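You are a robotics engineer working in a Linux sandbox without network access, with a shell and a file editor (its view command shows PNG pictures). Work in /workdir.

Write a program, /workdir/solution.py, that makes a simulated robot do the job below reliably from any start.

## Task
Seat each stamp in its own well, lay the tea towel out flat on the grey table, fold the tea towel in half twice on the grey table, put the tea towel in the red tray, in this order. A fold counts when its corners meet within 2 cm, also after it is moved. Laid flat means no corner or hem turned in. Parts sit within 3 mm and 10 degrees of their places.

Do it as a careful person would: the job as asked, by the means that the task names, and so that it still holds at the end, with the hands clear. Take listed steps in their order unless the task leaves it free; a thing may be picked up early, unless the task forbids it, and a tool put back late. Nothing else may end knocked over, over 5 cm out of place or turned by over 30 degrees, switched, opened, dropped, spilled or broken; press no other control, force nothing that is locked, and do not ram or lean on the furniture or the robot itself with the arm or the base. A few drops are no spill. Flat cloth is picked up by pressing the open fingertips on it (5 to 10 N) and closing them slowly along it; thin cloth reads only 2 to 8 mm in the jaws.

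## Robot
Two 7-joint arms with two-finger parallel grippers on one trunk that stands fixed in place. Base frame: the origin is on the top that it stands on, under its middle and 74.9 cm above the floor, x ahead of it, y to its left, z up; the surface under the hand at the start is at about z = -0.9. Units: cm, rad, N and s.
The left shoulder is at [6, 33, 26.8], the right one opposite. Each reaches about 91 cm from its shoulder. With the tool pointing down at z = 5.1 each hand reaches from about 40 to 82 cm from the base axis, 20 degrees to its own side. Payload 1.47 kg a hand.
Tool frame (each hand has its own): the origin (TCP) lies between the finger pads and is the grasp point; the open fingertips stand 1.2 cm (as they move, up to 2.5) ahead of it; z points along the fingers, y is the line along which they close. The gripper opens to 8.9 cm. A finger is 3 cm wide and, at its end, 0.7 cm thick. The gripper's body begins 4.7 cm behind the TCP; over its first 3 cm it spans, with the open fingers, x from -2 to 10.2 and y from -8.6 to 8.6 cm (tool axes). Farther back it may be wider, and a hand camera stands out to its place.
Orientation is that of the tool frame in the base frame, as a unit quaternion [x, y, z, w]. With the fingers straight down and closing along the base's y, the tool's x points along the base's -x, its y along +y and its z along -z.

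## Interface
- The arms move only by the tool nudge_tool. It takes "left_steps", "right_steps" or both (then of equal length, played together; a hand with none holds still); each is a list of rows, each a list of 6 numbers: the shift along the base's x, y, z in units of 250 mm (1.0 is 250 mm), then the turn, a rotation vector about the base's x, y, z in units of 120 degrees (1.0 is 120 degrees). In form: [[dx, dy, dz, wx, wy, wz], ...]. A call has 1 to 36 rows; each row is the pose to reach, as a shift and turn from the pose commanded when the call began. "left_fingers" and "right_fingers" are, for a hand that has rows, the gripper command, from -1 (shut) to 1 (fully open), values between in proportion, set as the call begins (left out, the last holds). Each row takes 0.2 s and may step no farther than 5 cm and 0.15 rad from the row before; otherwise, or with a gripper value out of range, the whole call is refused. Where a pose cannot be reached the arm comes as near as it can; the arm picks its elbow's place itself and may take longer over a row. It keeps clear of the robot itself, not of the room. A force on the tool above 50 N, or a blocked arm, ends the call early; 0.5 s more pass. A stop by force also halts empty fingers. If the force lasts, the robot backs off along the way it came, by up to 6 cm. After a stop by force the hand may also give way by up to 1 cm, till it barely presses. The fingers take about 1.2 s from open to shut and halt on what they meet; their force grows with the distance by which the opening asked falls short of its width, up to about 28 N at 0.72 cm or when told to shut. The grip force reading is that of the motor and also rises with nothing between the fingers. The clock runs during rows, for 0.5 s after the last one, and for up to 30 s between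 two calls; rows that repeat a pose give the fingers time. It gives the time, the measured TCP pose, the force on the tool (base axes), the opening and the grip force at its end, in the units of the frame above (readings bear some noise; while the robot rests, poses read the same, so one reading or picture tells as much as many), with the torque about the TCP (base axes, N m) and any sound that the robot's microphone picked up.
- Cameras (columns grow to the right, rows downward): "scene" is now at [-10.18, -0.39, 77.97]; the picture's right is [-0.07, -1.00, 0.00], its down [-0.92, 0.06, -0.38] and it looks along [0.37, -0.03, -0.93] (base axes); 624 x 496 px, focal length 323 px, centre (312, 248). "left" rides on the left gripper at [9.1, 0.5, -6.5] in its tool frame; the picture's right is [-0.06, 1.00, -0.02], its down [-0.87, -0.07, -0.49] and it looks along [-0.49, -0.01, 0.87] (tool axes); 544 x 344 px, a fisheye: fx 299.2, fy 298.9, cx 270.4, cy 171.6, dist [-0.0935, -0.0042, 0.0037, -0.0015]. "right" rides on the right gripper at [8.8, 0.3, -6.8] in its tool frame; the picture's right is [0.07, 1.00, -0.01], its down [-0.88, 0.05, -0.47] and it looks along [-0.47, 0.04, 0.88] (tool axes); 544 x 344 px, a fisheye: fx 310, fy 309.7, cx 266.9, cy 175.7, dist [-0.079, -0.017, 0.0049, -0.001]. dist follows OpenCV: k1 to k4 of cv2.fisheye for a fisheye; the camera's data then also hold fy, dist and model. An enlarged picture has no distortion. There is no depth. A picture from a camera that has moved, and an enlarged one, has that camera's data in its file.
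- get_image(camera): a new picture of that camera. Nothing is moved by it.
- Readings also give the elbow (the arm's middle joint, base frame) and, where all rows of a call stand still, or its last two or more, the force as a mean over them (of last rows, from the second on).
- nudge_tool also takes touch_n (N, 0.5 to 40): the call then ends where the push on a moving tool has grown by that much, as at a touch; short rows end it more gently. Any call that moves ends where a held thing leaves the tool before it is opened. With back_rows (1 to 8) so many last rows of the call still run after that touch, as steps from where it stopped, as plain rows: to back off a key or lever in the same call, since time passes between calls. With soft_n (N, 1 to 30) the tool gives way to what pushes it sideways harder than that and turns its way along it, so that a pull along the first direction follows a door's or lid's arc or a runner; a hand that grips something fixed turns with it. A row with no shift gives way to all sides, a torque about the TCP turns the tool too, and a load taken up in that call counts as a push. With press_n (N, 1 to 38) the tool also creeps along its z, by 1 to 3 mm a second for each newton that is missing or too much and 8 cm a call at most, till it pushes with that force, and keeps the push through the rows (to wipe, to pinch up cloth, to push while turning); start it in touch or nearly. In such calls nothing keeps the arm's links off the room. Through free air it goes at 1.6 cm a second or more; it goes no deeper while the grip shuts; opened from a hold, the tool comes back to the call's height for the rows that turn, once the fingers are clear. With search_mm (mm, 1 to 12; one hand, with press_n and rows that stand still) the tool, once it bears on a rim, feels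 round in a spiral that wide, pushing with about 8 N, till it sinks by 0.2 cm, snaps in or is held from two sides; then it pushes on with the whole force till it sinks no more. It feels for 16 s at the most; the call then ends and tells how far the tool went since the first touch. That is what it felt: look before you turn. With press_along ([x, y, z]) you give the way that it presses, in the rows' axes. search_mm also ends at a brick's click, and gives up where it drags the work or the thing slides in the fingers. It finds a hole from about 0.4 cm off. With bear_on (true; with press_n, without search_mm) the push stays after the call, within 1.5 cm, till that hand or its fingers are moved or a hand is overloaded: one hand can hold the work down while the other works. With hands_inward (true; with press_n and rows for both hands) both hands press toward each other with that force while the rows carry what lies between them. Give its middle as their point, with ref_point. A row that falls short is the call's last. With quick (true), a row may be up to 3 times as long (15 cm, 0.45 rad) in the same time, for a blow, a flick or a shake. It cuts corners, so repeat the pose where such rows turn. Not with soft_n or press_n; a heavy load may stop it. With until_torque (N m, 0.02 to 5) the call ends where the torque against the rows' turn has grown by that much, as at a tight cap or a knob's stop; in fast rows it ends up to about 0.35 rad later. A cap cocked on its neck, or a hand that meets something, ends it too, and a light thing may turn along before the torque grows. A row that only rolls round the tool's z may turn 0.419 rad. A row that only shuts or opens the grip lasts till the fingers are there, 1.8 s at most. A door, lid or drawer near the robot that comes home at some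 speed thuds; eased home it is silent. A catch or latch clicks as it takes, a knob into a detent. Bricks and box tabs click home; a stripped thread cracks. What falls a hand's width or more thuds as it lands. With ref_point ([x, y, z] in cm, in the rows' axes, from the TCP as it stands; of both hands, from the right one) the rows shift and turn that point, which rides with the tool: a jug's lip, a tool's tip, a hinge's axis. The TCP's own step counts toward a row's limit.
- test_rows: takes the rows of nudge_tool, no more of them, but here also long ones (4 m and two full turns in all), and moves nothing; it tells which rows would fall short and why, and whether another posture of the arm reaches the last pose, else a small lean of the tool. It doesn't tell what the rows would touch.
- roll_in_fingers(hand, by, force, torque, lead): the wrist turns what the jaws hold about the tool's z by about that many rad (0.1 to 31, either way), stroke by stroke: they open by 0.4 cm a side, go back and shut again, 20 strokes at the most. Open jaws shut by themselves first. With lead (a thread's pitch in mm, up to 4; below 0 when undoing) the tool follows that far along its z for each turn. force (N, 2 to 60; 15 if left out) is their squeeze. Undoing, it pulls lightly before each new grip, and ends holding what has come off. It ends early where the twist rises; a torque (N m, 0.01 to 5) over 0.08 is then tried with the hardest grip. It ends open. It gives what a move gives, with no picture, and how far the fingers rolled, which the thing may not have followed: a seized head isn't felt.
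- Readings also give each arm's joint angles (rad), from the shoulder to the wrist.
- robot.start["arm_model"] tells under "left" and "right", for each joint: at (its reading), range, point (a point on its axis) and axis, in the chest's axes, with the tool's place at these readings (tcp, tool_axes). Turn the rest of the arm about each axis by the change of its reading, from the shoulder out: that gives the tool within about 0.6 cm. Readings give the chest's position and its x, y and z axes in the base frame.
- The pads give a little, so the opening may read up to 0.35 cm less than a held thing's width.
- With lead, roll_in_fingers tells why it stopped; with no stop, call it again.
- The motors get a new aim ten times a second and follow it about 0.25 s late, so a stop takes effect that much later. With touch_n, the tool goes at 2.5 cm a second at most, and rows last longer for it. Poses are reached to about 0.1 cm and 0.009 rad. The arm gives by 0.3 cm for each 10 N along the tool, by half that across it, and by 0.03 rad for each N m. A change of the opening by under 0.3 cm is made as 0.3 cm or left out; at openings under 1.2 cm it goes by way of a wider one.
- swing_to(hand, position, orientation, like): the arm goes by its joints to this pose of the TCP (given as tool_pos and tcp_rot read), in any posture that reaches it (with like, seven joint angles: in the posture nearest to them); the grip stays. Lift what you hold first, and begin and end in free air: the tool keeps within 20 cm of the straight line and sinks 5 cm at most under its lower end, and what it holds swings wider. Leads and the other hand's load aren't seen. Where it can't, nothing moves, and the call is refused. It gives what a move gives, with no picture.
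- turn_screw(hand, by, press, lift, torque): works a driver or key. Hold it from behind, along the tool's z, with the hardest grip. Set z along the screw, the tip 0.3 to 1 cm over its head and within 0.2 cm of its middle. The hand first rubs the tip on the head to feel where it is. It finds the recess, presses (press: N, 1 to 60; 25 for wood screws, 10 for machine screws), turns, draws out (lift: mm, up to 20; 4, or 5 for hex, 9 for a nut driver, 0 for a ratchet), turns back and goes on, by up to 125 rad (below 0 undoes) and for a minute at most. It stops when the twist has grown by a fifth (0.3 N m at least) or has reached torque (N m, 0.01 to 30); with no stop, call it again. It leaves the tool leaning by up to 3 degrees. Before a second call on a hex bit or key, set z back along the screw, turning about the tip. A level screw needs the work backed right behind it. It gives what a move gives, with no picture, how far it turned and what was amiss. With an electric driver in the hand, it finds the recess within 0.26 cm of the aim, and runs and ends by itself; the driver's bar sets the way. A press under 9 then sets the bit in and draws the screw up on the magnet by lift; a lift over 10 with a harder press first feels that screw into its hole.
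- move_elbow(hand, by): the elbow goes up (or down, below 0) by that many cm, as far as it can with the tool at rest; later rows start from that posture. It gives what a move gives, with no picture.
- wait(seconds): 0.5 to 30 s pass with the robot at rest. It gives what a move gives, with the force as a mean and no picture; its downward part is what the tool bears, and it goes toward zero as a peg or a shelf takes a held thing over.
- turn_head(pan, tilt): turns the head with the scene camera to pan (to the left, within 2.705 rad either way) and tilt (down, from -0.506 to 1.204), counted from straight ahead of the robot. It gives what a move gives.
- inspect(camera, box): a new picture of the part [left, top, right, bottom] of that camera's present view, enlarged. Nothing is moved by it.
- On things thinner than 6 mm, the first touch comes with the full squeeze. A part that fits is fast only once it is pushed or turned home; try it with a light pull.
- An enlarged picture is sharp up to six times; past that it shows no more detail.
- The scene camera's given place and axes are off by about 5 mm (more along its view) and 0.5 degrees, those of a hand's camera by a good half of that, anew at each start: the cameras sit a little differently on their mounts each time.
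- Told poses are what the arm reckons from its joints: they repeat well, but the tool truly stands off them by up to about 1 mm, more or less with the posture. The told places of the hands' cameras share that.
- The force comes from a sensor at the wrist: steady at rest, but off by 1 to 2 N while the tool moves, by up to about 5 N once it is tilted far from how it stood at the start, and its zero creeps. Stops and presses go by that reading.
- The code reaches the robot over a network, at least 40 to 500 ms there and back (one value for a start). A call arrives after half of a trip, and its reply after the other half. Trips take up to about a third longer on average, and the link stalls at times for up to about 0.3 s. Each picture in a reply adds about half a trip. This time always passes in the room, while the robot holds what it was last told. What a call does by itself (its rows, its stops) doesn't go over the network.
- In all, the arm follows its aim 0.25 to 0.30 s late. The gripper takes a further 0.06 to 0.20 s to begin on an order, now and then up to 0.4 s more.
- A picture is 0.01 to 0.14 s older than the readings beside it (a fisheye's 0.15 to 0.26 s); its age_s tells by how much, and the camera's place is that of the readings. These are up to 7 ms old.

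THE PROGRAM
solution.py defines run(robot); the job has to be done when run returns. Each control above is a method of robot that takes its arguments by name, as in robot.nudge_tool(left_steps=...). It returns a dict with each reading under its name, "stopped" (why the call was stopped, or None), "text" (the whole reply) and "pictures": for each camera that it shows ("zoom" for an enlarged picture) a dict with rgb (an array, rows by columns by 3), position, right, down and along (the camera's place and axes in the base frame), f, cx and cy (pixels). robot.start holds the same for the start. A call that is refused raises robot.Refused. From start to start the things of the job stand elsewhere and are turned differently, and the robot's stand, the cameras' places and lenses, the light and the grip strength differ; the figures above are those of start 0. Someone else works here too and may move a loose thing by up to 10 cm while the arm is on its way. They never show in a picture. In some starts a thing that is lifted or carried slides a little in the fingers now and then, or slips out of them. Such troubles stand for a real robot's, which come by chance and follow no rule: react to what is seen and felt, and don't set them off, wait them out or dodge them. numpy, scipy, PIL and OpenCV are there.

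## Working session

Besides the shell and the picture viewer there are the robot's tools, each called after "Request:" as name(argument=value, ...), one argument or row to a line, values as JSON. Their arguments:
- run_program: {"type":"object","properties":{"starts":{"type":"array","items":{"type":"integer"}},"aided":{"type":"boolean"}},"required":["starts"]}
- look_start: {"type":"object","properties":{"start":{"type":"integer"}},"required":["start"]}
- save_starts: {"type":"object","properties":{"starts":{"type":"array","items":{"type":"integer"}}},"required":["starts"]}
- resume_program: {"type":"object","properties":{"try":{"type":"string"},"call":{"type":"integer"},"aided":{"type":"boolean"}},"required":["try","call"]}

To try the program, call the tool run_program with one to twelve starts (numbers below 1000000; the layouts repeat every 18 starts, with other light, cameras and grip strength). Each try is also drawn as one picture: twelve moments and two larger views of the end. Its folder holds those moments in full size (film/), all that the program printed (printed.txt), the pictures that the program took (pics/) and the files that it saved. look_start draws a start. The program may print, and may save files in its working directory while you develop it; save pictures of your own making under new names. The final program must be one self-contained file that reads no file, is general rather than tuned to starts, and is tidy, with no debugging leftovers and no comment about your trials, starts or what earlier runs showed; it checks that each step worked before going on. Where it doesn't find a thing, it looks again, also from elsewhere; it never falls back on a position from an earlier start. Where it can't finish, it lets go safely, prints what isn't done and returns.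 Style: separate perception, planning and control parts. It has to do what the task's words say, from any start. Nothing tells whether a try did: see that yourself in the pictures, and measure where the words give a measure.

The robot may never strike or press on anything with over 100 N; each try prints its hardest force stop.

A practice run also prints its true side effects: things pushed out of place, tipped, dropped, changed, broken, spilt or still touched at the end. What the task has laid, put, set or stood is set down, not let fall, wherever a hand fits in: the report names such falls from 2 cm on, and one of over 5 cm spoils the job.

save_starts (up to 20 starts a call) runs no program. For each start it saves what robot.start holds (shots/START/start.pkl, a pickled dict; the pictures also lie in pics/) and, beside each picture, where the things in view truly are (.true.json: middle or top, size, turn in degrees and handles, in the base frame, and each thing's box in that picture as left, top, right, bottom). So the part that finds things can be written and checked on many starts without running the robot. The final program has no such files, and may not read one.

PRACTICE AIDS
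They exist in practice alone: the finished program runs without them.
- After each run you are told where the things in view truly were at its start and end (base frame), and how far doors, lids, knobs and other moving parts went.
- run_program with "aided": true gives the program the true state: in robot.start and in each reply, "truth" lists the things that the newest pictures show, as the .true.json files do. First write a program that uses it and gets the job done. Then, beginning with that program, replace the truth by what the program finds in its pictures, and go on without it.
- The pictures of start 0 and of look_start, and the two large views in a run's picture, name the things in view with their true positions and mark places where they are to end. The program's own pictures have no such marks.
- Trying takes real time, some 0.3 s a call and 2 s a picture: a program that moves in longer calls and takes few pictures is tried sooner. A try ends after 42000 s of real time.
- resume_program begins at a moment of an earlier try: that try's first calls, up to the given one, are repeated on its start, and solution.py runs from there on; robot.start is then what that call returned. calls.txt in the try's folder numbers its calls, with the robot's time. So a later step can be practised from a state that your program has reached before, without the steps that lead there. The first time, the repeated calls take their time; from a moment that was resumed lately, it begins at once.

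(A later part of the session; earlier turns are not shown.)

Request:
run_program(
  starts=[120,121,122,123,124,125,126,127,128,129,130,131],
)

```text
start 120: the program ran to its end; ended at 848 s after 538 calls; force stops 0; side effects: none; picture: runs/065_start120/film.png
truly, at the start (base frame, cm): yellow star stamp middle [43.6, -40.0, 1.9], turned -104.0 degrees; green triangle stamp middle [41.3, -45.0, 1.9], turned 110.0 degrees; red round stamp middle [52.2, -32.1, 1.9], turned -37.0 degrees; blue square stamp middle [44.5, -32.2, 1.9], turned -144.0 degrees; teal hexagon stamp middle [42.1, -25.1, 1.4], turned -91.0 degrees; pink heart stamp middle [52.1, -46.2, 1.9], turned -150.0 degrees; tea towel middle [32.8, -1.4, 1.5], its own corners [[19.0, -5.0, -0.4], [34.6, -5.8, -0.4], [42.3, 4.7, -0.4], [25.2, -0.3, 3.3]], 21% lying open; grey table top [19.5, -2.0, -0.5], turned -89.0 degrees; red tray top [38.7, 29.9, -0.1], turned -80.0 degrees; wooden stamp holder middle [32.7, -37.2, 0.7], turned 90.0 degrees; grey project board middle [39.6, -37.2, 0.0], turned 90.0 degrees
truly, at the end (base frame, cm): yellow star stamp middle [30.3, -42.4, 2.5], turned -128.0 degrees; green triangle stamp middle [29.7, -37.1, 2.5], turned 89.0 degrees; red round stamp middle [30.1, -31.6, 2.5], turned -41.0 degrees; blue square stamp middle [35.4, -42.4, 2.5], turned 179.0 degrees; teal hexagon stamp middle [35.5, -37.0, 2.5], turned -90.0 degrees; pink heart stamp middle [35.6, -31.8, 2.5], turned 89.0 degrees; tea towel middle [40.6, 30.4, 0.2], its own corners [[52.0, 24.5, 0.6], [51.5, 24.4, 0.0], [51.7, 24.5, 0.1], [51.9, 25.1, 0.2]], 26% lying open; grey table top [19.5, -2.0, -0.5], turned -89.0 degrees; red tray top [38.7, 30.1,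 -0.1], turned -80.0 degrees; red tray middle [38.7, 30.1, 1.0], turned 100.0 degrees; grey project board middle [39.7, -37.1, 0.0], turned 89.0 degrees; wooden stamp holder middle [32.8, -37.0, 0.7], turned 89.0 degrees
All steps are done.

start 121: the program ran to its end; ended at 851 s after 548 calls; force stops 0; side effects: none; picture: runs/065_start121/film.png
truly, at the start (base frame, cm): yellow star stamp middle [49.1, -45.7, 1.8], turned 59.0 degrees; green triangle stamp middle [54.8, -34.2, 1.3], turned 81.0 degrees; red round stamp middle [42.9, -51.0, 1.7], turned -143.0 degrees; blue square stamp middle [47.1, -37.9, 1.8], turned 73.0 degrees; teal hexagon stamp middle [44.0, -32.1, 1.8], turned 153.0 degrees; pink heart stamp middle [42.3, -38.6, 1.8], turned 48.0 degrees; tea towel middle [35.1, -4.3, 1.5], its own corners [[21.5, -7.3, -0.6], [34.2, -10.3, -0.6], [43.0, 4.0, -0.6], [28.8, -4.9, 4.6]], 20% lying open; grey table top [21.9, -3.3, -0.7], turned -95.0 degrees; red tray top [45.7, 23.0, -0.3], turned -87.0 degrees; wooden stamp holder middle [30.3, -40.1, 0.6], turned 90.0 degrees; grey project board middle [37.4, -40.1, -0.2], turned 90.0 degrees; red tray middle [45.7, 23.0, 0.9], turned 93.0 degrees
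truly, at the end (base frame, cm): yellow star stamp middle [27.5, -45.8, 2.5], turned 91.0 degrees; green triangle stamp middle [27.1, -40.3, 2.5], turned 90.0 degrees; red round stamp middle [27.6, -34.6, 2.5], turned -142.0 degrees; blue square stamp middle [33.2, -45.8, 2.5], turned 91.0 degrees; teal hexagon stamp middle [33.1, -40.1, 2.5], turned 150.0 degrees; pink heart stamp middle [33.2, -34.6, 2.5], turned 90.0 degrees; tea towel middle [48.6, 23.3, 0.2], its own corners [[59.1, 16.5, 0.5], [58.8, 16.3, -0.1], [59.4, 16.4, -0.1], [59.2, 17.0, 0.3]], 26% lying open; grey table top [21.9, -3.3, -0.7], turned -95.0 degrees; red tray top [45.7, 23.1, -0.3], turned -87.0 degrees; red tray middle [45.7, 23.1, 0.9], turned 93.0 degrees; grey project board middle [37.5, -40.1, -0.2], turned 90.0 degrees; wooden stamp holder middle [30.4, -40.2, 0.6], turned 90.0 degrees; dauber middle [54.8, 67.3, 1.9], turned -95.0 degrees
All steps are done.

start 122: the program ran to its end; ended at 933 s after 547 calls; force stops 0; side effects: none; picture: runs/065_start122/film.png
truly, at the start (base frame, cm): yellow star stamp middle [52.0, -43.4, 1.9], turned 55.0 degrees; green triangle stamp middle [57.9, -30.7, 1.6], turned -86.0 degrees; red round stamp middle [47.4, -36.3, 1.9], turned 131.0 degrees; blue square stamp middle [44.8, -45.6, 1.9], turned 125.0 degrees; teal hexagon stamp middle [44.6, -25.6, 1.6], turned -101.0 degrees; pink heart stamp middle [59.1, -43.7, 1.3], turned -51.0 degrees; tea towel middle [37.9, -5.7, 1.8], its own corners [[24.2, -10.5, -0.4], [37.0, -12.1, -0.4], [45.7, 2.8, -0.4], [30.7, -5.2, 2.7]], 21% lying open; grey table top [20.7, -3.6, -0.5], turned -87.0 degrees; red tray top [42.4, 28.7, -0.1], turned -81.0 degrees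; wooden stamp holder middle [35.5, -37.3, 0.8], turned 93.0 degrees; grey project board middle [42.2, -36.9, 0.0], turned 93.0 degrees; red tray middle [42.4, 28.7, 1.0], turned 99.0 degrees
truly, at the end (base frame, cm): yellow star stamp middle [32.4, -42.2, 2.5], turned 22.0 degrees; green triangle stamp middle [32.3, -36.9, 2.5], turned -25.0 degrees; red round stamp middle [31.6, -32.4, 2.5], turned 134.0 degrees; blue square stamp middle [37.4, -42.0, 2.5], turned 95.0 degrees; teal hexagon stamp middle [36.9, -37.0, 2.5], turned -84.0 degrees; pink heart stamp middle [36.6, -31.9, 2.5], turned 97.0 degrees; tea towel middle [43.5, 28.5, 0.2], its own corners [[53.3, 22.4, 0.4], [55.0, 23.1, 0.0], [54.5, 22.8, 0.1], [55.0, 23.0, 0.2]], 25% lying open; grey table top [20.7, -3.6, -0.5], turned -87.0 degrees; red tray top [42.3, 28.7, -0.1], turned -82.0 degrees; red tray middle [42.3, 28.7, 1.0], turned 98.0 degrees; grey project board middle [41.0, -37.0, 0.0], turned 94.0 degrees; wooden stamp holder middle [34.5, -37.2, 0.8], turned 95.0 degrees
All steps are done.

start 123: the program ran to its end; ended at 992 s after 548 calls; force stops 0; side effects: none; picture: runs/065_start123/film.png
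truly, at the start (base frame, cm): yellow star stamp middle [46.9, -37.9, 1.7], turned -151.0 degrees; green triangle stamp middle [38.2, -45.7, 1.7], turned 178.0 degrees; red round stamp middle [47.9, -31.8, 1.7], turned 8.0 degrees; blue square stamp middle [53.9, -25.6, 1.1], turned 77.0 degrees; teal hexagon stamp middle [41.2, -42.7, 1.7], turned 38.0 degrees; pink heart stamp middle [48.6, -45.3, 1.7], turned 43.0 degrees; tea towel middle [38.5, -3.6, 1.1], its own corners [[25.8, -8.2, -0.7], [42.1, -8.1, -0.7], [46.7, 4.8, -0.7], [31.6, 3.5, -0.5]], 24% lying open; grey table top [18.8, 0.0, -0.8], turned -91.0 degrees; red tray top [43.5, 27.6, -0.4], turned -90.0 degrees; grey project board middle [38.6, -35.6, -0.3], turned 83.0 degrees; wooden stamp holder middle [31.9, -34.7, 0.5], turned 83.0 degrees
truly, at the end (base frame, cm): yellow star stamp middle [28.5, -39.8, 2.3], turned -133.0 degrees; green triangle stamp middle [29.2, -34.9, 2.3], turned -157.0 degrees; red round stamp middle [29.7, -29.1, 2.3], turned 6.0 degrees; blue square stamp middle [33.6, -40.3, 2.3], turned 83.0 degrees; teal hexagon stamp middle [34.2, -35.0, 2.3], turned 23.0 degrees; pink heart stamp middle [35.0, -29.8, 2.3], turned 83.0 degrees; tea towel middle [45.3, 28.4, -0.1], its own corners [[54.9, 20.3, 0.2], [54.9, 19.8, -0.3], [54.5, 19.9, -0.1], [54.8, 20.3, 0.0]], 25% lying open; grey table top [18.8, 0.0, -0.8], turned -91.0 degrees; red tray top [43.5, 27.9, -0.4], turned -90.0 degrees; red tray middle [43.5, 27.9, 0.8], turned 90.0 degrees; grey project board middle [38.3, -35.6, -0.3], turned 83.0 degrees; wooden stamp holder middle [31.6, -34.7, 0.5], turned 83.0 degrees
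All steps are done.

start 124: the program ran to its end; ended at 988 s after 587 calls; force stops 0; side effects: none; picture: runs/065_start124/film.png
truly, at the start (base frame, cm): yellow star stamp middle [46.1, -41.1, 2.3], turned 118.0 degrees; green triangle stamp middle [42.7, -36.0, 2.3], turned 154.0 degrees; red round stamp middle [52.4, -43.7, 2.3], turned -18.0 degrees; blue square stamp middle [56.5, -40.3, 2.3], turned 103.0 degrees; teal hexagon stamp middle [49.7, -26.3, 2.3], turned -96.0 degrees; pink heart stamp middle [41.1, -28.1, 2.3], turned 161.0 degrees; tea towel middle [34.6, -4.0, 1.9], its own corners [[21.7, -10.0, -0.1], [37.7, -8.3, -0.1], [43.3, 2.9, -0.1], [28.1, -4.6, 3.3]], 22% lying open; grey table top [19.1, -4.5, -0.2], turned -87.0 degrees; red tray top [38.0, 28.6, 0.2], turned -90.0 degrees; wooden stamp holder middle [33.4, -39.8, 1.1], turned 109.0 degrees; grey project board middle [40.1, -37.6, 0.3], turned 109.0 degrees
truly, at the end (base frame, cm): yellow star stamp middle [32.4, -45.6, 2.9], turned 109.0 degrees; green triangle stamp middle [30.2, -40.6, 2.9], turned 109.0 degrees; red round stamp middle [28.9, -35.3, 2.9], turned -19.0 degrees; blue square stamp middle [37.6, -43.8, 2.9], turned 109.0 degrees; teal hexagon stamp middle [35.7, -38.6, 2.9], turned -70.0 degrees; pink heart stamp middle [34.2, -33.5, 2.9], turned 109.0 degrees; tea towel middle [40.1, 28.9, 0.8], its own corners [[50.3, 21.0, 1.1], [50.2, 21.1, 0.5], [50.0, 20.9, 0.6], [50.2, 21.6, 0.7]], 25% lying open; grey table top [19.1, -4.5, -0.2], turned -87.0 degrees; red tray top [38.0, 28.7, 0.2], turned -90.0 degrees; red tray middle [38.0, 28.7, 1.3], turned 90.0 degrees; grey project board middle [39.9, -37.5, 0.3], turned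 109.0 degrees; wooden stamp holder middle [33.3, -39.5, 1.1], turned 109.0 degrees
All steps are done.

start 125: the program ran to its end; ended at 918 s after 568 calls; force stops 0; side effects: none; picture: runs/065_start125/film.png
truly, at the start (base frame, cm): yellow star stamp middle [39.5, -33.1, 2.3], turned 146.0 degrees; green triangle stamp middle [44.7, -28.4, 2.3], turned 178.0 degrees; red round stamp middle [40.1, -41.2, 2.3], turned -111.0 degrees; blue square stamp middle [46.7, -32.9, 2.3], turned 48.0 degrees; teal hexagon stamp middle [39.5, -26.8, 2.3], turned -6.0 degrees; pink heart stamp middle [47.8, -41.5, 2.3], turned 1.0 degrees; tea towel middle [33.4, -1.1, 1.8], its own corners [[19.2, -5.0, 0.0], [35.4, -5.3, 0.0], [43.9, 4.4, 0.0], [29.3, 3.8, 6.0]], 22% lying open; grey table top [18.1, 1.3, -0.1], turned -90.0 degrees; red tray top [36.9, 32.5, 0.3], turned -92.0 degrees; wooden stamp holder middle [30.3, -33.6, 1.2], turned 95.0 degrees; grey project board middle [36.8, -33.0, 0.4], turned 95.0 degrees
truly, at the end (base frame, cm): yellow star stamp middle [28.3, -38.8, 2.9], turned 167.0 degrees; green triangle stamp middle [28.2, -34.1, 2.9], turned -145.0 degrees; red round stamp middle [27.3, -28.6, 2.9], turned -110.0 degrees; blue square stamp middle [33.3, -38.3, 2.9], turned 5.0 degrees; teal hexagon stamp middle [32.8, -33.2, 2.9], turned -26.0 degrees; pink heart stamp middle [32.4, -28.2, 2.9], turned 96.0 degrees; tea towel middle [40.1, 32.3, 0.6], its own corners [[49.2, 24.5, 1.1], [50.5, 24.3, 0.4], [50.3, 24.2, 0.5], [49.6, 24.7, 0.8]], 25% lying open; grey table top [18.1, 1.3, -0.1], turned -90.0 degrees; red tray top [36.7, 32.6, 0.3], turned -92.0 degrees; red tray middle [36.7, 32.6, 1.4],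 turned 88.0 degrees; grey project board middle [36.8, -32.9, 0.4], turned 95.0 degrees; wooden stamp holder middle [30.4, -33.4, 1.2], turned 95.0 degrees
All steps are done.

start 126: the program ran to its end; ended at 1383 s after 1013 calls; force stops 0; side effects: none; picture: runs/065_start126/film.png
truly, at the start (base frame, cm): yellow star stamp middle [43.3, -37.0, 1.5], turned -107.0 degrees; green triangle stamp middle [55.4, -27.8, 0.9], turned 21.0 degrees; red round stamp middle [46.7, -48.6, 1.5], turned -44.0 degrees; blue square stamp middle [51.2, -38.5, 1.5], turned 173.0 degrees; teal hexagon stamp middle [43.4, -27.2, 1.2], turned -131.0 degrees; pink heart stamp middle [43.1, -43.0, 1.5], turned -142.0 degrees; tea towel middle [33.8, -5.0, 1.4], its own corners [[20.1, -6.8, -0.8], [34.8, -9.8, -0.8], [43.3, 0.2, -0.8], [29.3, -6.7, 5.5]], 21% lying open; grey table top [21.6, -2.6, -0.9], turned -93.0 degrees; red tray top [43.3, 22.5, -0.5], turned -76.0 degrees; grey project board middle [39.6, -37.8, -0.4], turned 75.0 degrees; wooden stamp holder middle [33.4, -36.2, 0.4], turned 75.0 degrees; red tray middle [43.3, 22.5, 0.6], turned 104.0 degrees
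truly, at the end (base frame, cm): yellow star stamp middle [29.7, -40.9, 2.0], turned -142.0 degrees; green triangle stamp middle [30.8, -35.5, 2.4], turned 80.0 degrees; red round stamp middle [32.2, -31.2, 2.0], turned -98.0 degrees; blue square stamp middle [34.4, -42.1, 2.0], turned 164.0 degrees; teal hexagon stamp middle [35.7, -37.3, 2.0], turned -105.0 degrees; pink heart stamp middle [37.2, -32.5, 2.0], turned 74.0 degrees; tea towel middle [33.8, -5.0, 1.4], its own corners [[20.1, -6.8, -0.8], [34.8, -9.8, -0.8], [43.3, 0.2, -0.8], [29.3, -6.7, 5.5]], 21% lying open; grey table top [21.6, -2.6, -0.9], turned -93.0 degrees; red tray top [43.3, 22.5, -0.5], turned -76.0 degrees; red tray middle [43.3, 22.5, 0.6], turned 104.0 degrees; grey project board middle [39.7, -38.0, -0.4], turned 74.0 degrees; wooden stamp holder middle [33.3, -36.7, 0.4], turned 74.0 degrees
Gave up: not seated: triangle.
Not done: seat the stamps, lay the towel out flat, fold it once, fold it again, put it in the tray.

start 127: the program ran to its end; ended at 974 s after 531 calls; force stops 0; side effects: none; picture: runs/065_start127/film.png
truly, at the start (base frame, cm): yellow star stamp middle [42.1, -38.3, 2.0], turned 102.0 degrees; green triangle stamp middle [56.6, -28.7, 1.4], turned -71.0 degrees; red round stamp middle [44.3, -45.3, 2.0], turned 54.0 degrees; blue square stamp middle [47.6, -29.3, 2.0], turned 0.0 degrees; teal hexagon stamp middle [41.4, -30.6, 2.0], turned 18.0 degrees; pink heart stamp middle [54.4, -41.9, 2.0], turned 113.0 degrees; tea towel middle [36.3, 5.9, 1.3], its own corners [[22.9, 2.3, -0.5], [39.0, 1.6, -0.5], [46.1, 12.9, -0.5], [31.4, 5.8, 3.9]], 23% lying open; grey table top [19.7, -2.9, -0.6], turned -90.0 degrees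; red tray top [38.5, 32.2, -0.2], turned -90.0 degrees; grey project board middle [39.2, -38.3, -0.1], turned 102.0 degrees; wooden stamp holder middle [32.7, -39.7, 1.1], turned 102.0 degrees
truly, at the end (base frame, cm): yellow star stamp middle [31.2, -46.1, 3.0], turned 101.0 degrees; green triangle stamp middle [30.4, -40.0, 3.0], turned -18.0 degrees; red round stamp middle [29.1, -34.8, 3.0], turned 51.0 degrees; blue square stamp middle [37.0, -44.9, 3.0], turned 12.0 degrees; teal hexagon stamp middle [35.7, -39.3, 3.0], turned 42.0 degrees; pink heart stamp middle [34.8, -33.6, 3.0], turned 101.0 degrees; tea towel middle [40.0, 32.7, 0.1], its own corners [[49.8, 25.1, 0.7], [50.2, 24.6, -0.1], [50.0, 24.8, 0.1], [49.9, 25.1, 0.3]], 26% lying open; grey table top [19.7, -2.9, -0.6], turned -90.0 degrees; red tray top [38.3, 32.5, -0.2], turned -90.0 degrees; red tray middle [38.3, 32.5, 0.8], turned 90.0 degrees; grey project board middle [39.2, -38.3, -0.1], turned 102.0 degrees; wooden stamp holder middle [33.0, -39.8, 1.1], turned 102.0 degrees
All steps are done.

start 128: the program ran to its end; ended at 1036 s after 536 calls; force stops 0; side effects: none; picture: runs/065_start128/film.png
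truly, at the start (base frame, cm): yellow star stamp middle [49.7, -34.0, 2.2], turned 21.0 degrees; green triangle stamp middle [58.6, -19.7, 1.9], turned 123.0 degrees; red round stamp middle [49.4, -40.4, 2.2], turned -21.0 degrees; blue square stamp middle [57.6, -31.6, 2.2], turned -57.0 degrees; teal hexagon stamp middle [51.3, -19.8, 1.9], turned -162.0 degrees; pink heart stamp middle [59.4, -39.6, 2.2], turned 71.0 degrees; tea towel middle [39.2, 2.0, 1.4], its own corners [[27.4, -6.5, -0.3], [43.1, -2.3, -0.3], [45.6, 11.1, -0.3], [32.5, 9.3, -0.1]], 27% lying open; grey table top [21.4, 0.0, -0.4], turned -84.0 degrees; red tray top [35.9, 33.0, 0.0], turned -75.0 degrees; wooden stamp holder middle [37.9, -35.3, 0.9], turned 105.0 degrees; grey project board middle [44.7, -33.5, 0.1], turned 105.0 degrees
truly, at the end (base frame, cm): yellow star stamp middle [36.5, -41.3, 2.8], turned 33.0 degrees; green triangle stamp middle [34.6, -36.4, 2.8], turned 105.0 degrees; red round stamp middle [33.7, -31.0, 2.8], turned -26.0 degrees; blue square stamp middle [41.8, -40.1, 2.8], turned -75.0 degrees; teal hexagon stamp middle [40.3, -34.8, 2.8], turned -135.0 degrees; pink heart stamp middle [39.0, -29.6, 2.8], turned 104.0 degrees; tea towel middle [37.9, 33.2, 0.4], its own corners [[49.3, 28.6, 0.9], [50.0, 29.0, 0.1], [50.0, 28.8, 0.2], [49.2, 29.1, 0.4]], 26% lying open; grey table top [21.4, 0.0, -0.4], turned -84.0 degrees; red tray top [35.7, 32.9, 0.0], turned -75.0 degrees; grey project board middle [44.6, -33.6, 0.1], turned 105.0 degrees; wooden stamp holder middle [37.8, -35.5, 0.9], turned 105.0 degrees; red tray middle [35.7, 32.9, 1.0], turned 105.0 degrees
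All steps are done.

start 129: the program ran to its end; ended at 1036 s after 555 calls; force stops 0; side effects: none; picture: runs/065_start129/film.png
truly, at the start (base frame, cm): yellow star stamp middle [42.0, -31.4, 2.3], turned 24.0 degrees; green triangle stamp middle [45.5, -36.9, 2.3], turned -91.0 degrees; red round stamp middle [42.4, -50.4, 2.0], turned -88.0 degrees; blue square stamp middle [41.7, -42.7, 2.3], turned 169.0 degrees; teal hexagon stamp middle [51.8, -30.4, 2.3], turned -17.0 degrees; pink heart stamp middle [49.0, -47.4, 2.3], turned 177.0 degrees; tea towel middle [38.0, -3.7, 1.7], its own corners [[25.7, -9.8, -0.1], [41.3, -8.3, -0.1], [44.9, 5.1, -0.1], [31.4, 1.8, 0.3]], 26% lying open; grey table top [17.4, -5.0, -0.2], turned -89.0 degrees; red tray top [36.5, 29.9, 0.2], turned -86.0 degrees; grey project board middle [38.0, -38.6, 0.3], turned 89.0 degrees; wooden stamp holder middle [31.7, -38.5, 1.3], turned 89.0 degrees; red tray middle [36.5, 29.9, 1.3], turned 94.0 degrees
truly, at the end (base frame, cm): yellow star stamp middle [28.8, -43.7, 3.0], turned 17.0 degrees; green triangle stamp middle [29.2, -37.9, 3.0], turned -31.0 degrees; red round stamp middle [28.9, -32.8, 3.0], turned -90.0 degrees; blue square stamp middle [34.2, -43.9, 3.2], turned 179.0 degrees; teal hexagon stamp middle [34.2, -38.5, 3.2], turned -31.0 degrees; pink heart stamp middle [34.5, -33.0, 3.2], turned 86.0 degrees; tea towel middle [37.9, 30.1, 0.5], its own corners [[48.2, 23.6, 0.9], [48.1, 23.3, 0.3], [48.2, 23.4, 0.4], [48.5, 23.8, 0.5]], 25% lying open; grey table top [17.4, -5.0, -0.2], turned -89.0 degrees; red tray top [36.5, 30.3, 0.2], turned -86.0 degrees; red tray middle [36.5, 30.3, 1.3], turned 94.0 degrees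; grey project board middle [38.0, -38.6, 0.3], turned 89.0 degrees; wooden stamp holder middle [31.7, -38.4, 1.3], turned 89.0 degrees; dauber middle [42.8, 68.6, 2.5], turned -89.0 degrees
All steps are done.

start 130: the program ran to its end; ended at 1023 s after 618 calls; force stops 0; side effects: none; picture: runs/065_start130/film.png
truly, at the start (base frame, cm): yellow star stamp middle [41.8, -48.9, 1.9], turned 172.0 degrees; green triangle stamp middle [41.2, -27.4, 2.3], turned 42.0 degrees; red round stamp middle [43.4, -41.4, 2.3], turned -165.0 degrees; blue square stamp middle [54.6, -38.5, 2.3], turned -65.0 degrees; teal hexagon stamp middle [54.2, -28.6, 2.3], turned -143.0 degrees; pink heart stamp middle [55.2, -47.7, 1.7], turned -115.0 degrees; tea towel middle [38.8, -6.3, 1.9], its own corners [[24.3, -9.8, 0.0], [41.5, -11.2, 0.0], [48.3, 0.5, 0.0], [35.0, -0.5, 0.1]], 23% lying open; grey table top [22.4, -1.8, -0.1], turned -94.0 degrees; red tray top [41.0, 23.9, 0.3], turned -87.0 degrees; wooden stamp holder middle [32.8, -37.4, 1.2], turned 94.0 degrees; grey project board middle [40.0, -36.9, 0.4], turned 94.0 degrees; red tray middle [41.0, 23.9, 1.4], turned 93.0 degrees
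truly, at the end (base frame, cm): yellow star stamp middle [30.9, -42.7, 2.9], turned 165.0 degrees; green triangle stamp middle [30.2, -37.5, 2.9], turned 93.0 degrees; red round stamp middle [30.5, -32.4, 2.9], turned -165.0 degrees; blue square stamp middle [36.0, -42.4, 2.9], turned -88.0 degrees; teal hexagon stamp middle [35.8, -37.3, 2.9], turned -147.0 degrees; pink heart stamp middle [35.6, -32.3, 2.9], turned 92.0 degrees; tea towel middle [43.7, 24.2, 0.9], its own corners [[53.5, 16.6, 1.2], [54.2, 16.9, 0.7], [54.5, 17.2, 0.9], [53.5, 17.2, 1.0]], 25% lying open; grey table top [22.4, -1.8, -0.1], turned -94.0 degrees; red tray top [41.0, 23.9, 0.3], turned -88.0 degrees; red tray middle [41.0, 23.9, 1.4], turned 92.0 degrees; grey project board middle [40.1, -36.9, 0.4], turned 94.0 degrees; wooden stamp holder middle [33.2, -37.4, 1.2], turned 93.0 degrees
All steps are done.

start 131: the program ran to its end; ended at 1091 s after 623 calls; force stops 0; side effects: none; picture: runs/065_start131/film.png
truly, at the start (base frame, cm): yellow star stamp middle [42.9, -33.9, 1.7], turned 98.0 degrees; green triangle stamp middle [46.4, -44.1, 1.7], turned -27.0 degrees; red round stamp middle [44.5, -38.9, 1.7], turned 155.0 degrees; blue square stamp middle [51.3, -44.1, 1.7], turned 30.0 degrees; teal hexagon stamp middle [52.2, -35.2, 1.7], turned 96.0 degrees; pink heart stamp middle [54.3, -46.7, 1.7], turned -57.0 degrees; tea towel middle [31.9, -6.5, 0.9], its own corners [[17.9, -12.1, -0.9], [33.5, -11.4, -0.8], [42.2, 0.8, -0.9], [24.5, -0.9, -0.7]], 26% lying open; grey table top [18.4, -6.3, -0.9], turned -90.0 degrees; red tray top [38.6, 23.5, -0.5], turned -103.0 degrees; wooden stamp holder middle [31.3, -43.0, 0.8], turned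 105.0 degrees; grey project board middle [38.4, -41.1, -0.4], turned 105.0 degrees; red tray middle [38.6, 23.5, 0.6], turned 77.0 degrees
truly, at the end (base frame, cm): yellow star stamp middle [29.0, -48.7, 2.7], turned 100.0 degrees; green triangle stamp middle [28.4, -42.5, 2.7], turned -20.0 degrees; red round stamp middle [27.3, -37.4, 2.7], turned 152.0 degrees; blue square stamp middle [34.8, -47.7, 2.7], turned 10.0 degrees; teal hexagon stamp middle [33.7, -42.1, 2.7], turned 99.0 degrees; pink heart stamp middle [32.9, -36.3, 2.7], turned 99.0 degrees; tea towel middle [41.6, 23.2, -0.2], its own corners [[49.5, 13.4, 0.3], [49.9, 13.2, -0.4], [49.6, 13.4, -0.3], [49.6, 13.8, -0.1]], 26% lying open; grey table top [18.4, -6.3, -0.9], turned -90.0 degrees; red tray top [38.7, 23.8, -0.5], turned -103.0 degrees; red tray middle [38.7, 23.8, 0.6], turned 77.0 degrees; grey project board middle [38.5, -41.1, -0.4], turned 105.0 degrees; wooden stamp holder middle [31.0, -42.5, 0.8], turned 100.0 degrees; dauber middle [44.9, 66.9, 1.7], turned -90.0 degrees
All steps are done.
```

```bash
cd /workdir; cut -c1-170 runs/065_start126/log.txt | head -90
```

```text
[14 t=19] TABLE -0.85 Box(centre=array([21.12, -1.44]), size=array([ 79. , 130.7]), yaw=np.float64(-0.05599999999999977))
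[45 t=66] CAMS {'right': [-0.041, -0.342, -0.101, 0.001, -0.005, -0.001], 'left': [0.24, -0.174, -0.005, 0.0, 0.005, -0.001]}
[60 t=87] PICK triangle [ 55.59 -28.32   0.36] 1.48
[61 t=91] SETBACK the stamp is not in the fingers ['_seat', '_carry', '_check_hold']
[94 t=133] SETBACK the right elbow has no room ['_near', '_move', 'move', '_mind_elbow']
[127 t=175] SETBACK the right elbow has no room ['_near', '_move', 'move', '_mind_elbow']
[160 t=218] SETBACK the right elbow has no room ['_near', '_move', 'move', '_mind_elbow']
[196 t=262] PICK star [ 43.18 -36.97   0.99] 1.48
[199 t=270] SEAT True [ 0.09 -0.    0.54]
[235 t=318] PICK round [ 46.72 -48.56   1.05] 1.48
[236 t=322]   STOP stopped in row 16 (right hand): the held thing left the tool; the commanded pose is now the measured one
[236 t=322] SETBACK stopped in row 16 (right hand): the held thing left the tool; the commanded pose is now the measured one ['_seat', '_carry', '_move', 'move']
[285 t=390]   STOP stopped in row 13 (right hand): the held thing left the tool; the commanded pose is now the measured one
[285 t=390] SETBACK stopped in row 13 (right hand): the held thing left the tool; the commanded pose is now the measured one ['_rescue', '_stand_up', '_move', 'move']
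[323 t=438] SETBACK the right elbow has no room ['_near', '_move', 'move', '_mind_elbow']
[363 t=491] PICK square [ 51.43 -38.47   1.05] 1.48
[366 t=498] SEAT True [0.05 0.02 0.54]
[407 t=551] PICK heart [ 43.14 -43.1    1.03] 1.48
[411 t=562] SEAT True [-0.03  0.    0.6 ]
[454 t=618] PICK hexagon [ 43.17 -27.09   0.67] 1.48
[458 t=629]   STOP stopped in row 2 (right hand): it sank and bears again, or is held from two sides; the commanded pose is now the measured one
[458 t=629] SEAT True [-0.09 -0.03  0.48]
[498 t=679] SETBACK the right elbow has no room ['_near', '_move', 'move', '_mind_elbow']
[532 t=722] SETBACK the stamp does not stand here ['run', '_place', '_pick']
[570 t=770] SETBACK the right elbow has no room ['_near', '_move', 'move', '_mind_elbow']
[606 t=816] SETBACK the stamp does not stand here ['run', '_place', '_pick']
[754 t=1032] SETBACK the right elbow has no room ['_near', '_move', 'move', '_mind_elbow']
[787 t=1073] SETBACK the right elbow has no room ['_near', '_move', 'move', '_mind_elbow']
[820 t=1116] SETBACK the right elbow has no room ['_near', '_move', 'move', '_mind_elbow']
[857 t=1166] PICK round [ 49.87 -45.22   1.07] 1.48
[861 t=1192] SEAT True [-0.04 -0.48  0.48]
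[893 t=1233] SETBACK the right elbow has no room ['_near', '_move', 'move', '_mind_elbow']
[924 t=1271] SETBACK the right elbow has no room ['_near', '_move', 'move', '_mind_elbow']
[955 t=1308] SETBACK the right elbow has no room ['_near', '_move', 'move', '_mind_elbow']
[986 t=1346] SETBACK the right elbow has no room ['_near', '_move', 'move', '_mind_elbow']
[1011 t=1377] SETBACK not seated: triangle ['run', 'work', 'run']
[1011 t=1377] HOME
[1013 t=1383] END
```

```bash
cd /workdir; grep "PICK\|SEAT\|SETBACK" runs/065_start129/log.txt | cut -c1-150; python3 dev/t44.py 065 | cut -c1-200 | grep -v start126 | head -20; cat src/c_stamps.py | sed -n 1,150p
```

```text
[60 t=104] PICK triangle [ 44.92 -36.74   1.69] 1.6
[63 t=113] SEAT True [0.01 0.01 0.57]
[83 t=143] PICK star [ 42.07 -31.48   1.54] 1.56
[86 t=152] SEAT True [ 0.01 -0.05  0.43]
[106 t=181] PICK round [ 42.33 -50.24   1.35] 1.6
[110 t=200] SEAT True [-0.23  0.14  0.43]
[131 t=232] PICK hexagon [ 51.6  -30.33   1.52] 1.6
[135 t=247] SEAT True [-0.09 -0.02  0.3 ]
[156 t=279] PICK square [ 41.6  -42.56   1.43] 1.56
[159 t=287] SEAT True [-0.04 -0.    0.31]
[179 t=319] PICK heart [ 49.14 -47.42   1.57] 1.6
[182 t=328] SEAT True [0.07 0.03 0.39]
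065_start131 !(right hand): held thing lef  F 1 2 L 
# ======================================================================================
# Perception: stamps and wells
# ======================================================================================

class Shape:
    """The outline of a well of the usual size, about the axis of its stamp's knob."""

    def __init__(self, name, polygon, symmetry, colour):
        self.name, self.period, self.colour = name, 2 * np.pi / symmetry, np.array(colour)
        self.perimeter = norm(polygon - np.roll(polygon, 1, 0)).sum()
        self.area = abs(cross(polygon, np.roll(polygon, 1, 0)).sum()) / 2
        inside = cv2.fillPoly(np.zeros((801, 801), np.uint8), [np.int32(polygon[:, ::-1] * 1600 + 6400)], 1, shift=4)
        field = ndi.distance_transform_edt(1 - inside) - ndi.distance_transform_edt(inside) + inside
        self._field = ndi.gaussian_filter(field / 100, 1.5)

    def distance(self, points):
        """How far the points lie outside the outline."""
        return ndi.map_coordinates(self._field, np.moveaxis(points * 100 + 400, -1, 0), order=1, mode="nearest")


def regular(radii):
    return direction(np.arange(len(radii)) * 2 * np.pi / len(radii)) * np.array(radii)[:, None]


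HALF_HEART = np.array([[1.94, 0], [0.11, 1.65], [-0.71, 1.96], [-1.43, 1.66], [-1.77, 0.97], [-1.59, 0.37], [-1.24, 0]])
SHAPES = (
    Shape("round", regular([1.8] * 48), 48, (0.36, 0.8)),
    Shape("triangle", regular([2.32] * 3), 3, (0.15, -0.33)),
    Shape("star", regular([2.11, 1.17] * 5), 5, (0.66, 0.1)),
    Shape("heart", np.vstack([HALF_HEART, HALF_HEART[-2:0:-1] * (1, -1)]), 1, (0.07, 0.35)),
    Shape("hexagon", regular([2.024] * 6), 6, (-0.27, -0.48)),
    Shape("square", regular([2.213] * 4), 4, (-0.46, -0.24)),
)
WOOD = np.array([0.46, 0.22])
OTHER_COLOURS = [WOOD, (0.62, 0.36), (0.26, 0.2), (0.0, 0.0)]
PLAY = 0.07           # a stamp's outline lies this far inside that of its well
BASE_HEIGHT = 1.25    # from a stamp's foot to its coloured face
KNOB_HEIGHT = 2.55    # from there to its top
WELL_DEPTH = 0.72
HOLDER_SIZE = np.array([11.7, 17.1])

Sighting = namedtuple("Sighting", "camera points")
Toppled = namedtuple("Toppled", "score place yaw")      # where to take a stamp on its side, and its knob's heading


class Face(namedtuple("Face", "centre yaw lean scale support")):
    """Where a well's mouth or a stamp's coloured face is, and the share of its outline that was seen."""

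    @property
    def axes(self):
        return tool_axes(self.yaw, self.lean) * (1, -1, -1)

    @property
    def up(self):
        return self.axes[:, 2]

    def meet(self, camera, points):
        """Where the lines of sight through the points meet the face's plane."""
        sight, up = points - camera, self.up
        return camera + sight * ((self.centre - camera) @ up / (sight @ up))[..., None]

    def misses(self, shape, sighting, play):
        own = (self.meet(*sighting) - self.centre) @ self.axes[:, :2]
        return (shape.distance(own / self.scale) + play) * self.scale


def match_face(shape, sighting, scale, play, reach):
    """A first guess at the level face whose outline passes through most of the points."""
    points = sighting.points[::1 + len(sighting.points) // 90]
    middle = np.array(cv2.minEnclosingCircle(points[:, :2].astype(np.float32))[0])
    ticks = np.arange(-reach, reach + 0.01, 0.1)
    centres = middle + np.stack(np.meshgrid(ticks, ticks), -1).reshape(-1, 2)
    yaws = np.arange(0, shape.period, 0.09)
    misses = np.array([shape.distance(turned(points[:, :2] - centres[:, None], -yaw) / scale) + play for yaw in yaws])
    scores = (np.exp(-(misses / 0.1) ** 2) - 0.5 * (misses > 0.2)).sum(-1)
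    i, j = np.unravel_index(scores.argmax(), scores.shape)
    return Face(at(centres[j], points[0, 2]), yaws[i], np.zeros(2), scale, 0.0)


def fit_face(shape, sightings, guess, play, height=0.001, lean=0.001, scale=0.001):
    """Refine a guess on outlines seen from one or more places; the last three are its uncertainties."""
    def face(v):
        return Face(guess.centre + v[:3], guess.yaw + v[3], guess.lean + v[4:6], guess.scale + v[6], 0.0)

    def misses(v):
        return np.concatenate([face(v).misses(shape, sighting, play) for sighting in sightings])

    def residuals(v, tolerance):
        m = misses(v)
        return np.r_[m / np.hypot(1, m / tolerance) / 0.06, v / (9, 9, height, 0.3, lean, lean, scale)]

    values = np.zeros(7)
    for tolerance in (0.12, 0.04):
        values = least_squares(residuals, values, args=(tolerance,), method="lm", max_nfev=400, xtol=1e-5).x
    seen = (np.abs(misses(values)) < 0.035).sum() * 0.05 / len(sightings)
    return face(values)._replace(support=seen / shape.perimeter / guess.scale)


def find_holder(plan, allowed):
    """The outline of the wooden holder, or None."""
    warm = allowed & plan.seen & (plan.yellow > 0.15) & (plan.red > 0.09) & (plan.red < 0.37)
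    wood = largest(plan.opened(plan.closed(warm, 0.3), 0.3))
    wood = largest(plan.opened(ndi.binary_fill_holes(plan.closed(wood, 1.6)), 3.5))
    return Box.around(plan.xy[wood]) if plan.area(wood) > 80 else None


def board_under(holder):
    """The board is nearly as grey as the table, but its cleats keep the holder at its near end."""
    return Box(holder.centre + 7.3 * direction(holder.yaw), np.array([33.0, 21.4]), holder.yaw)


def find_wells(plan, holder=None):
    """The empty wells that are in full view, by shape: in the holder's top if that is known, else level."""
    warm = plan.shown & (plan.yellow + plan.red > 0.2)
    top = ndi.maximum_filter(plan.blurred(plan.light * warm, 0.3), int(4.5 / plan.cell))
    wood = plan.grown(warm & (plan.light > 0.6 * top), -0.1)
    level = plan.blurred(plan.light * wood, 0.5) / (plan.blurred(wood, 0.5) + 1e-9)
    dark = plan.shown & (warm | ~plan.seen) & ((plan.light < 0.74 * level) | ~plan.grown(wood, 0.5))
    wells = {}
    for part in plan.parts(plan.opened(dark, 0.06), 5, 15):
        sighting = Sighting(plan.view.position, at(plan.outline(part, 0.05), plan.z))
        fits = []
        for shape in SHAPES:
            scale = np.sqrt(plan.area(part) / shape.area)
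            if 0.85 < scale < 1.15:
                guess = match_face(shape, sighting, scale, plan.cell / 2, 0.2)
                fits.append((np.abs(guess.misses(shape, sighting, plan.cell / 2)).mean(), shape, guess))
        if fits:
            _, shape, guess = min(fits, key=lambda fit: fit[0])
            if holder:
                guess = guess._replace(centre=holder.meet(sighting.camera, guess.centre), lean=holder.lean)
            well = fit_face(shape, [sighting], guess, plan.cell / 2, scale=0.1)
            if well.support > 0.7 and np.abs(well.misses(shape, sighting, plan.cell / 2)).mean() < 0.05:
                wells[shape] = well
    return wells


def colour_classes(plan):
    """For each cell the index of the nearest colour: those of the stamps first, then wood and the rest."""
    colours = [shape.colour for shape in SHAPES] + OTHER_COLOURS
    nearest = np.argmin([np.hypot(plan.yellow - yellow, plan.red - red) for yellow, red in colours], 0)
    return np.where(plan.seen, nearest, -1)


def bare_wood(plan):
    return plan.opened(plan.seen & (plan.yellow > 0.22) & (plan.red > 0.05) & (plan.red < 0.42), 0.3)


def clear_of_towel(plan, allowed):
    """The towel's print has the stamps' colours, but cream around it."""
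```

View /workdir/runs/065_start126/film.png

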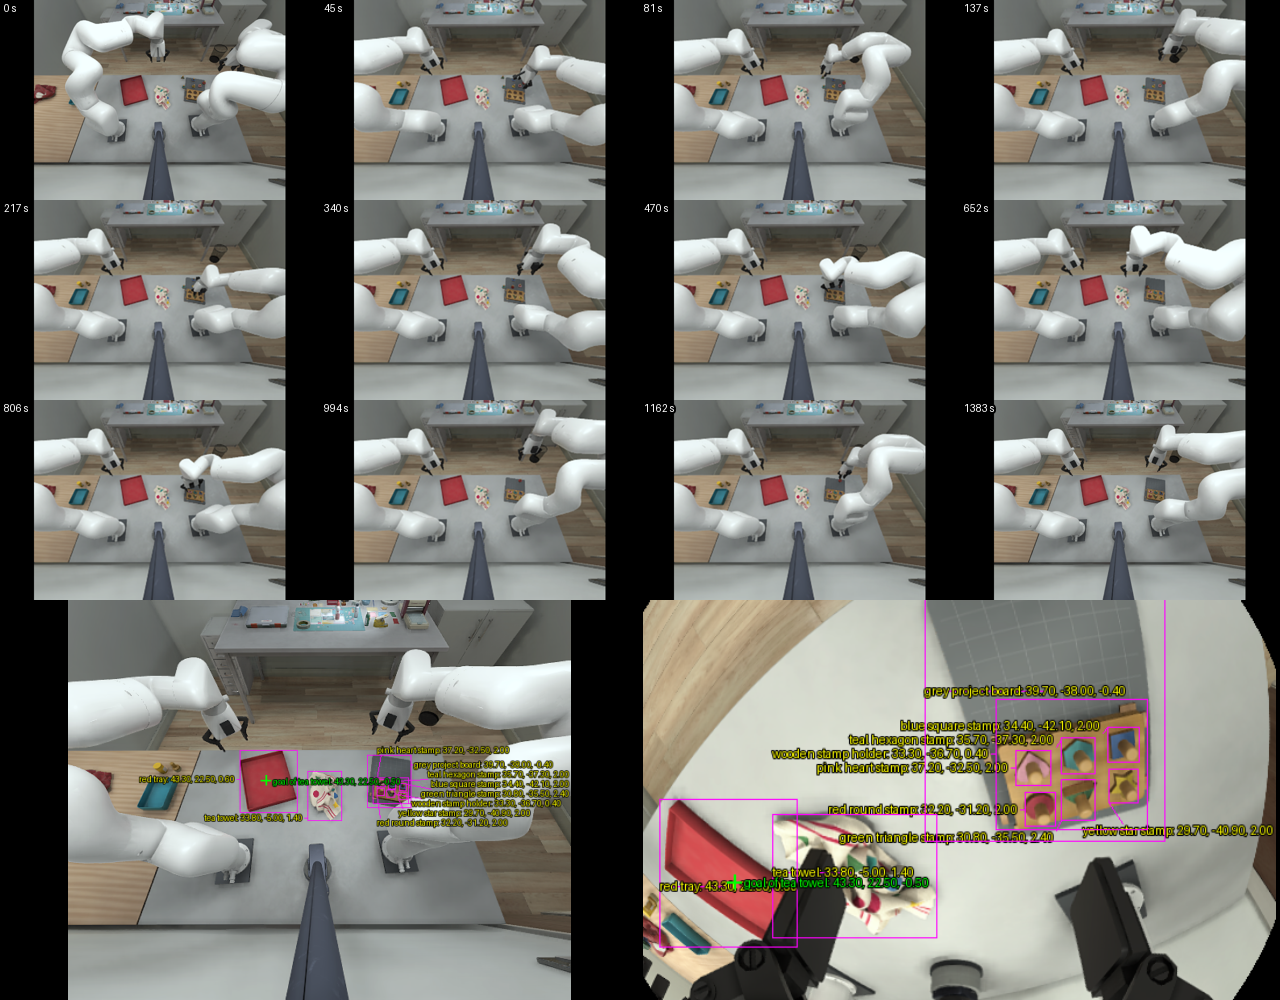

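```bash
cd /workdir; cat src/f_plan.py; python3 dev/mv.py 065_start126 58 64 | cut -c1-200;  python3 dev/mv.py 065_start126 88 96 | cut -c1-200
```

```text
# ======================================================================================
# Planning
# ======================================================================================

CAMERA = np.array([9.0, 0.0, -6.7])       # about where a hand's camera sits in its tool frame
GRASP_HEIGHT = TIP + 0.55                 # of the TCP over a stamp's face
# The distance, yaw and lean of the views of the wells by which each hand's camera is measured.
WELL_VIEWS = {"right": ((25, -1.7, (0, 0)), (22, 0, (0, 0.45)), (19, 0, (0, 0)), (32, 0, (-0.4, 0)),
                        (22, 0, (0, -0.45)), (25, 1.7, (0, 0))),
              "left": ((22, 0, (0, -0.42)), (32, -1.3, (0, -0.58)))}


def viewpoint(hand, target, distance, slant, yaw=0.0, lean=(0.0, 0.0)):
    """The pose from which the hand's camera sees the target, slant rad off the fingers' direction."""
    sight = CAMERA + distance * np.array([-np.sin(slant), 0.0, np.cos(slant)])
    position = target - tool_axes(yaw, lean) @ sight
    for _ in range(6):
        position = (position + target - tool_axes(yaw, lean + reach_lean(hand, position)) @ sight) / 2
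    return Pose(position, yaw, lean)


def free_spot(plan, free, near, enough=6.0):
    """A point with free table all around it, close to near."""
    room = ndi.distance_transform_edt(np.pad(free, 1))[1:-1, 1:-1] * plan.cell
    room = np.minimum(room, enough) - 0.1 * norm(plan.xy - near)
    return plan.xy[np.unravel_index(room.argmax(), room.shape)]


def spare_place(plan, on_table, near):
    """Free ground for a stamp, with room to its right for a hand that lies on its side."""
    grey = plan.closed(plan.seen & (np.abs(plan.yellow + 0.04) < 0.08) & (np.abs(plan.red) < 0.08), 0.3)
    inside = plan.grown(on_table, -5)
    beside = sum(plan.sample(inside & bare_wood(plan), plan.xy - (0, by)) for by in (4, 8, 12))
    return free_spot(plan, inside & grey & (beside == 0), near, 4.5)


class Hold(namedtuple("Hold", "hand offset axes")):
    """The tool's position and axes as seen from the face of the stamp that it holds."""

    def pose(self, face, rise=0.0):
        """The tool's pose that has the stamp at face, or so much above it."""
        return exact_pose(self.hand, face.centre + face.axes @ (self.offset + rise * UP), face.axes @ self.axes)

    def face(self, position, axes, scale):
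        """Where the stamp is while the tool stands so."""
        own = axes @ self.axes.T
        return Face(position - own @ self.offset, *yaw_and_lean(own * (1, -1, -1)), scale, 0.0)


def plan_hold(hand, shape, stamp, goal):
    """A hold that turns the wrist least and leaves the arm room at both ends, and which like yaw counts."""
    turn = wrap(goal.yaw - stamp.yaw, shape.period)
    yaw = turn - np.clip(turn, -1.9, 1.9)
    needs = []
    for face, own in ((goal, yaw), (stamp, yaw - turn)):
        wanted = reach_lean(hand, at(face.centre[:2] - 24 * face.lean, 9.0))
        needs.append(np.clip(wanted @ direction(own), -0.25, 0.25))
    lean = direction(yaw) * max(needs, key=abs)
    hold = Hold(hand, GRASP_HEIGHT * UP, goal.axes.T @ tool_axes(yaw, goal.lean + lean))
    return hold, stamp._replace(yaw=goal.yaw - turn)


def low_detour(start, goal, knobs):
    """The turning point of a short way that takes a stamp past all knobs, or None."""
    ticks = np.arange(-12, 12.1, 1.0)
    turns = (start + goal) / 2 + np.stack(np.meshgrid(ticks, ticks), -1).reshape(-1, 2)
    turns = turns[turns[:, 0] >= min(start[0], goal[0])]
    shares = np.linspace(0, 1, 30)[:, None, None]
    ways = np.concatenate([start + (turns - start) * shares, goal + (turns - goal) * shares])
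    room = np.min([np.full(len(turns), 4.4)] + [norm(ways - knob).min(0) for knob in knobs], 0)
    best = np.argmax(room - 0.02 * (norm(turns - start) + norm(turns - goal)))
    return turns[best] if room[best] > 3.6 else None


def knobs_around(shape, stamps):
    return [face.centre[:2] for other, face in stamps.items() if other is not shape]


def awkwardness(shape, stamps, wells, holder):
    """Ranks the stamps, in failed tries: fallen ones first, then those that can be carried low, near wells first."""
    if shape not in stamps or over_holder(stamps[shape], holder):
        return -4.0
    if shape not in wells:
        return 8.0
    hemmed_in = low_detour(stamps[shape].centre[:2], wells[shape].centre[:2], knobs_around(shape, stamps)) is None
    ahead, aside = (wells[shape].centre - holder.centre) @ holder.axes[:, :2]
    return 0.5 * hemmed_in + 0.03 * ahead + 0.01 * abs(aside)


58 nudge_tool 83.5 {'right_steps': 1, 'right_fingers': -0.35, 'touch_n': 8} [([55.55, -28.25, 6.39], [0.1, -0.1, -0.2], 2.92)] 
59 nudge_tool 85.2 {'right_steps': 6, 'touch_n': 5} [([55.6, -28.33, 3.47], [-0.1, -0.1, -0.1], 2.92)] 
60 nudge_tool 86.6 {'right_steps': 1, 'right_fingers': -1.0} [([55.6, -28.33, 3.46], [0.2, -0.1, 0.1], 1.48)] 
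61 nudge_tool 91.2 {'right_steps': 20} [([31.04, -35.51, 6.86], [-0.4, -0.4, 6.1], 0.0)] 
62 nudge_tool 92.8 {'right_steps': 1, 'right_fingers': -0.71} [([31.04, -35.5, 6.93], [0.3, 0.0, 2.4], 1.3)] 
63 nudge_tool 94.0 {'right_steps': 3} [([30.89, -35.48, 10.65], [0.3, -0.2, -0.1], 1.3)] 
64 nudge_tool 95.7 {'right_steps': 6, 'right_fingers': 1.0} [([50.21, -39.67, 28.07], [0.2, -0.2, -0.4], 8.89)] 
89 nudge_tool 128.5 {'right_steps': 12, 'right_fingers': -0.24} [([27.36, -34.49, 11.2], [0.6, -0.2, 0.3], 3.38)] 
90 wait 129.5 {'seconds': 0.5} [] 
92 nudge_tool 132.3 {'right_steps': 10, 'right_fingers': -0.24, 'touch_n': 8} [([31.04, -35.12, 7.96], [0.1, -0.3, 0.0], 3.38)] 
93 wait 133.3 {'seconds': 0.5} [] 
95 nudge_tool 134.8 {'right_steps': 3} [([31.02, -35.15, 11.98], [0.3, -0.3, -0.1], 3.38)] 
96 nudge_tool 136.6 {'right_steps': 6, 'right_fingers': 1.0} [([50.06, -39.52, 28.18], [0.3, -0.2, 0.1], 8.89)] 
```

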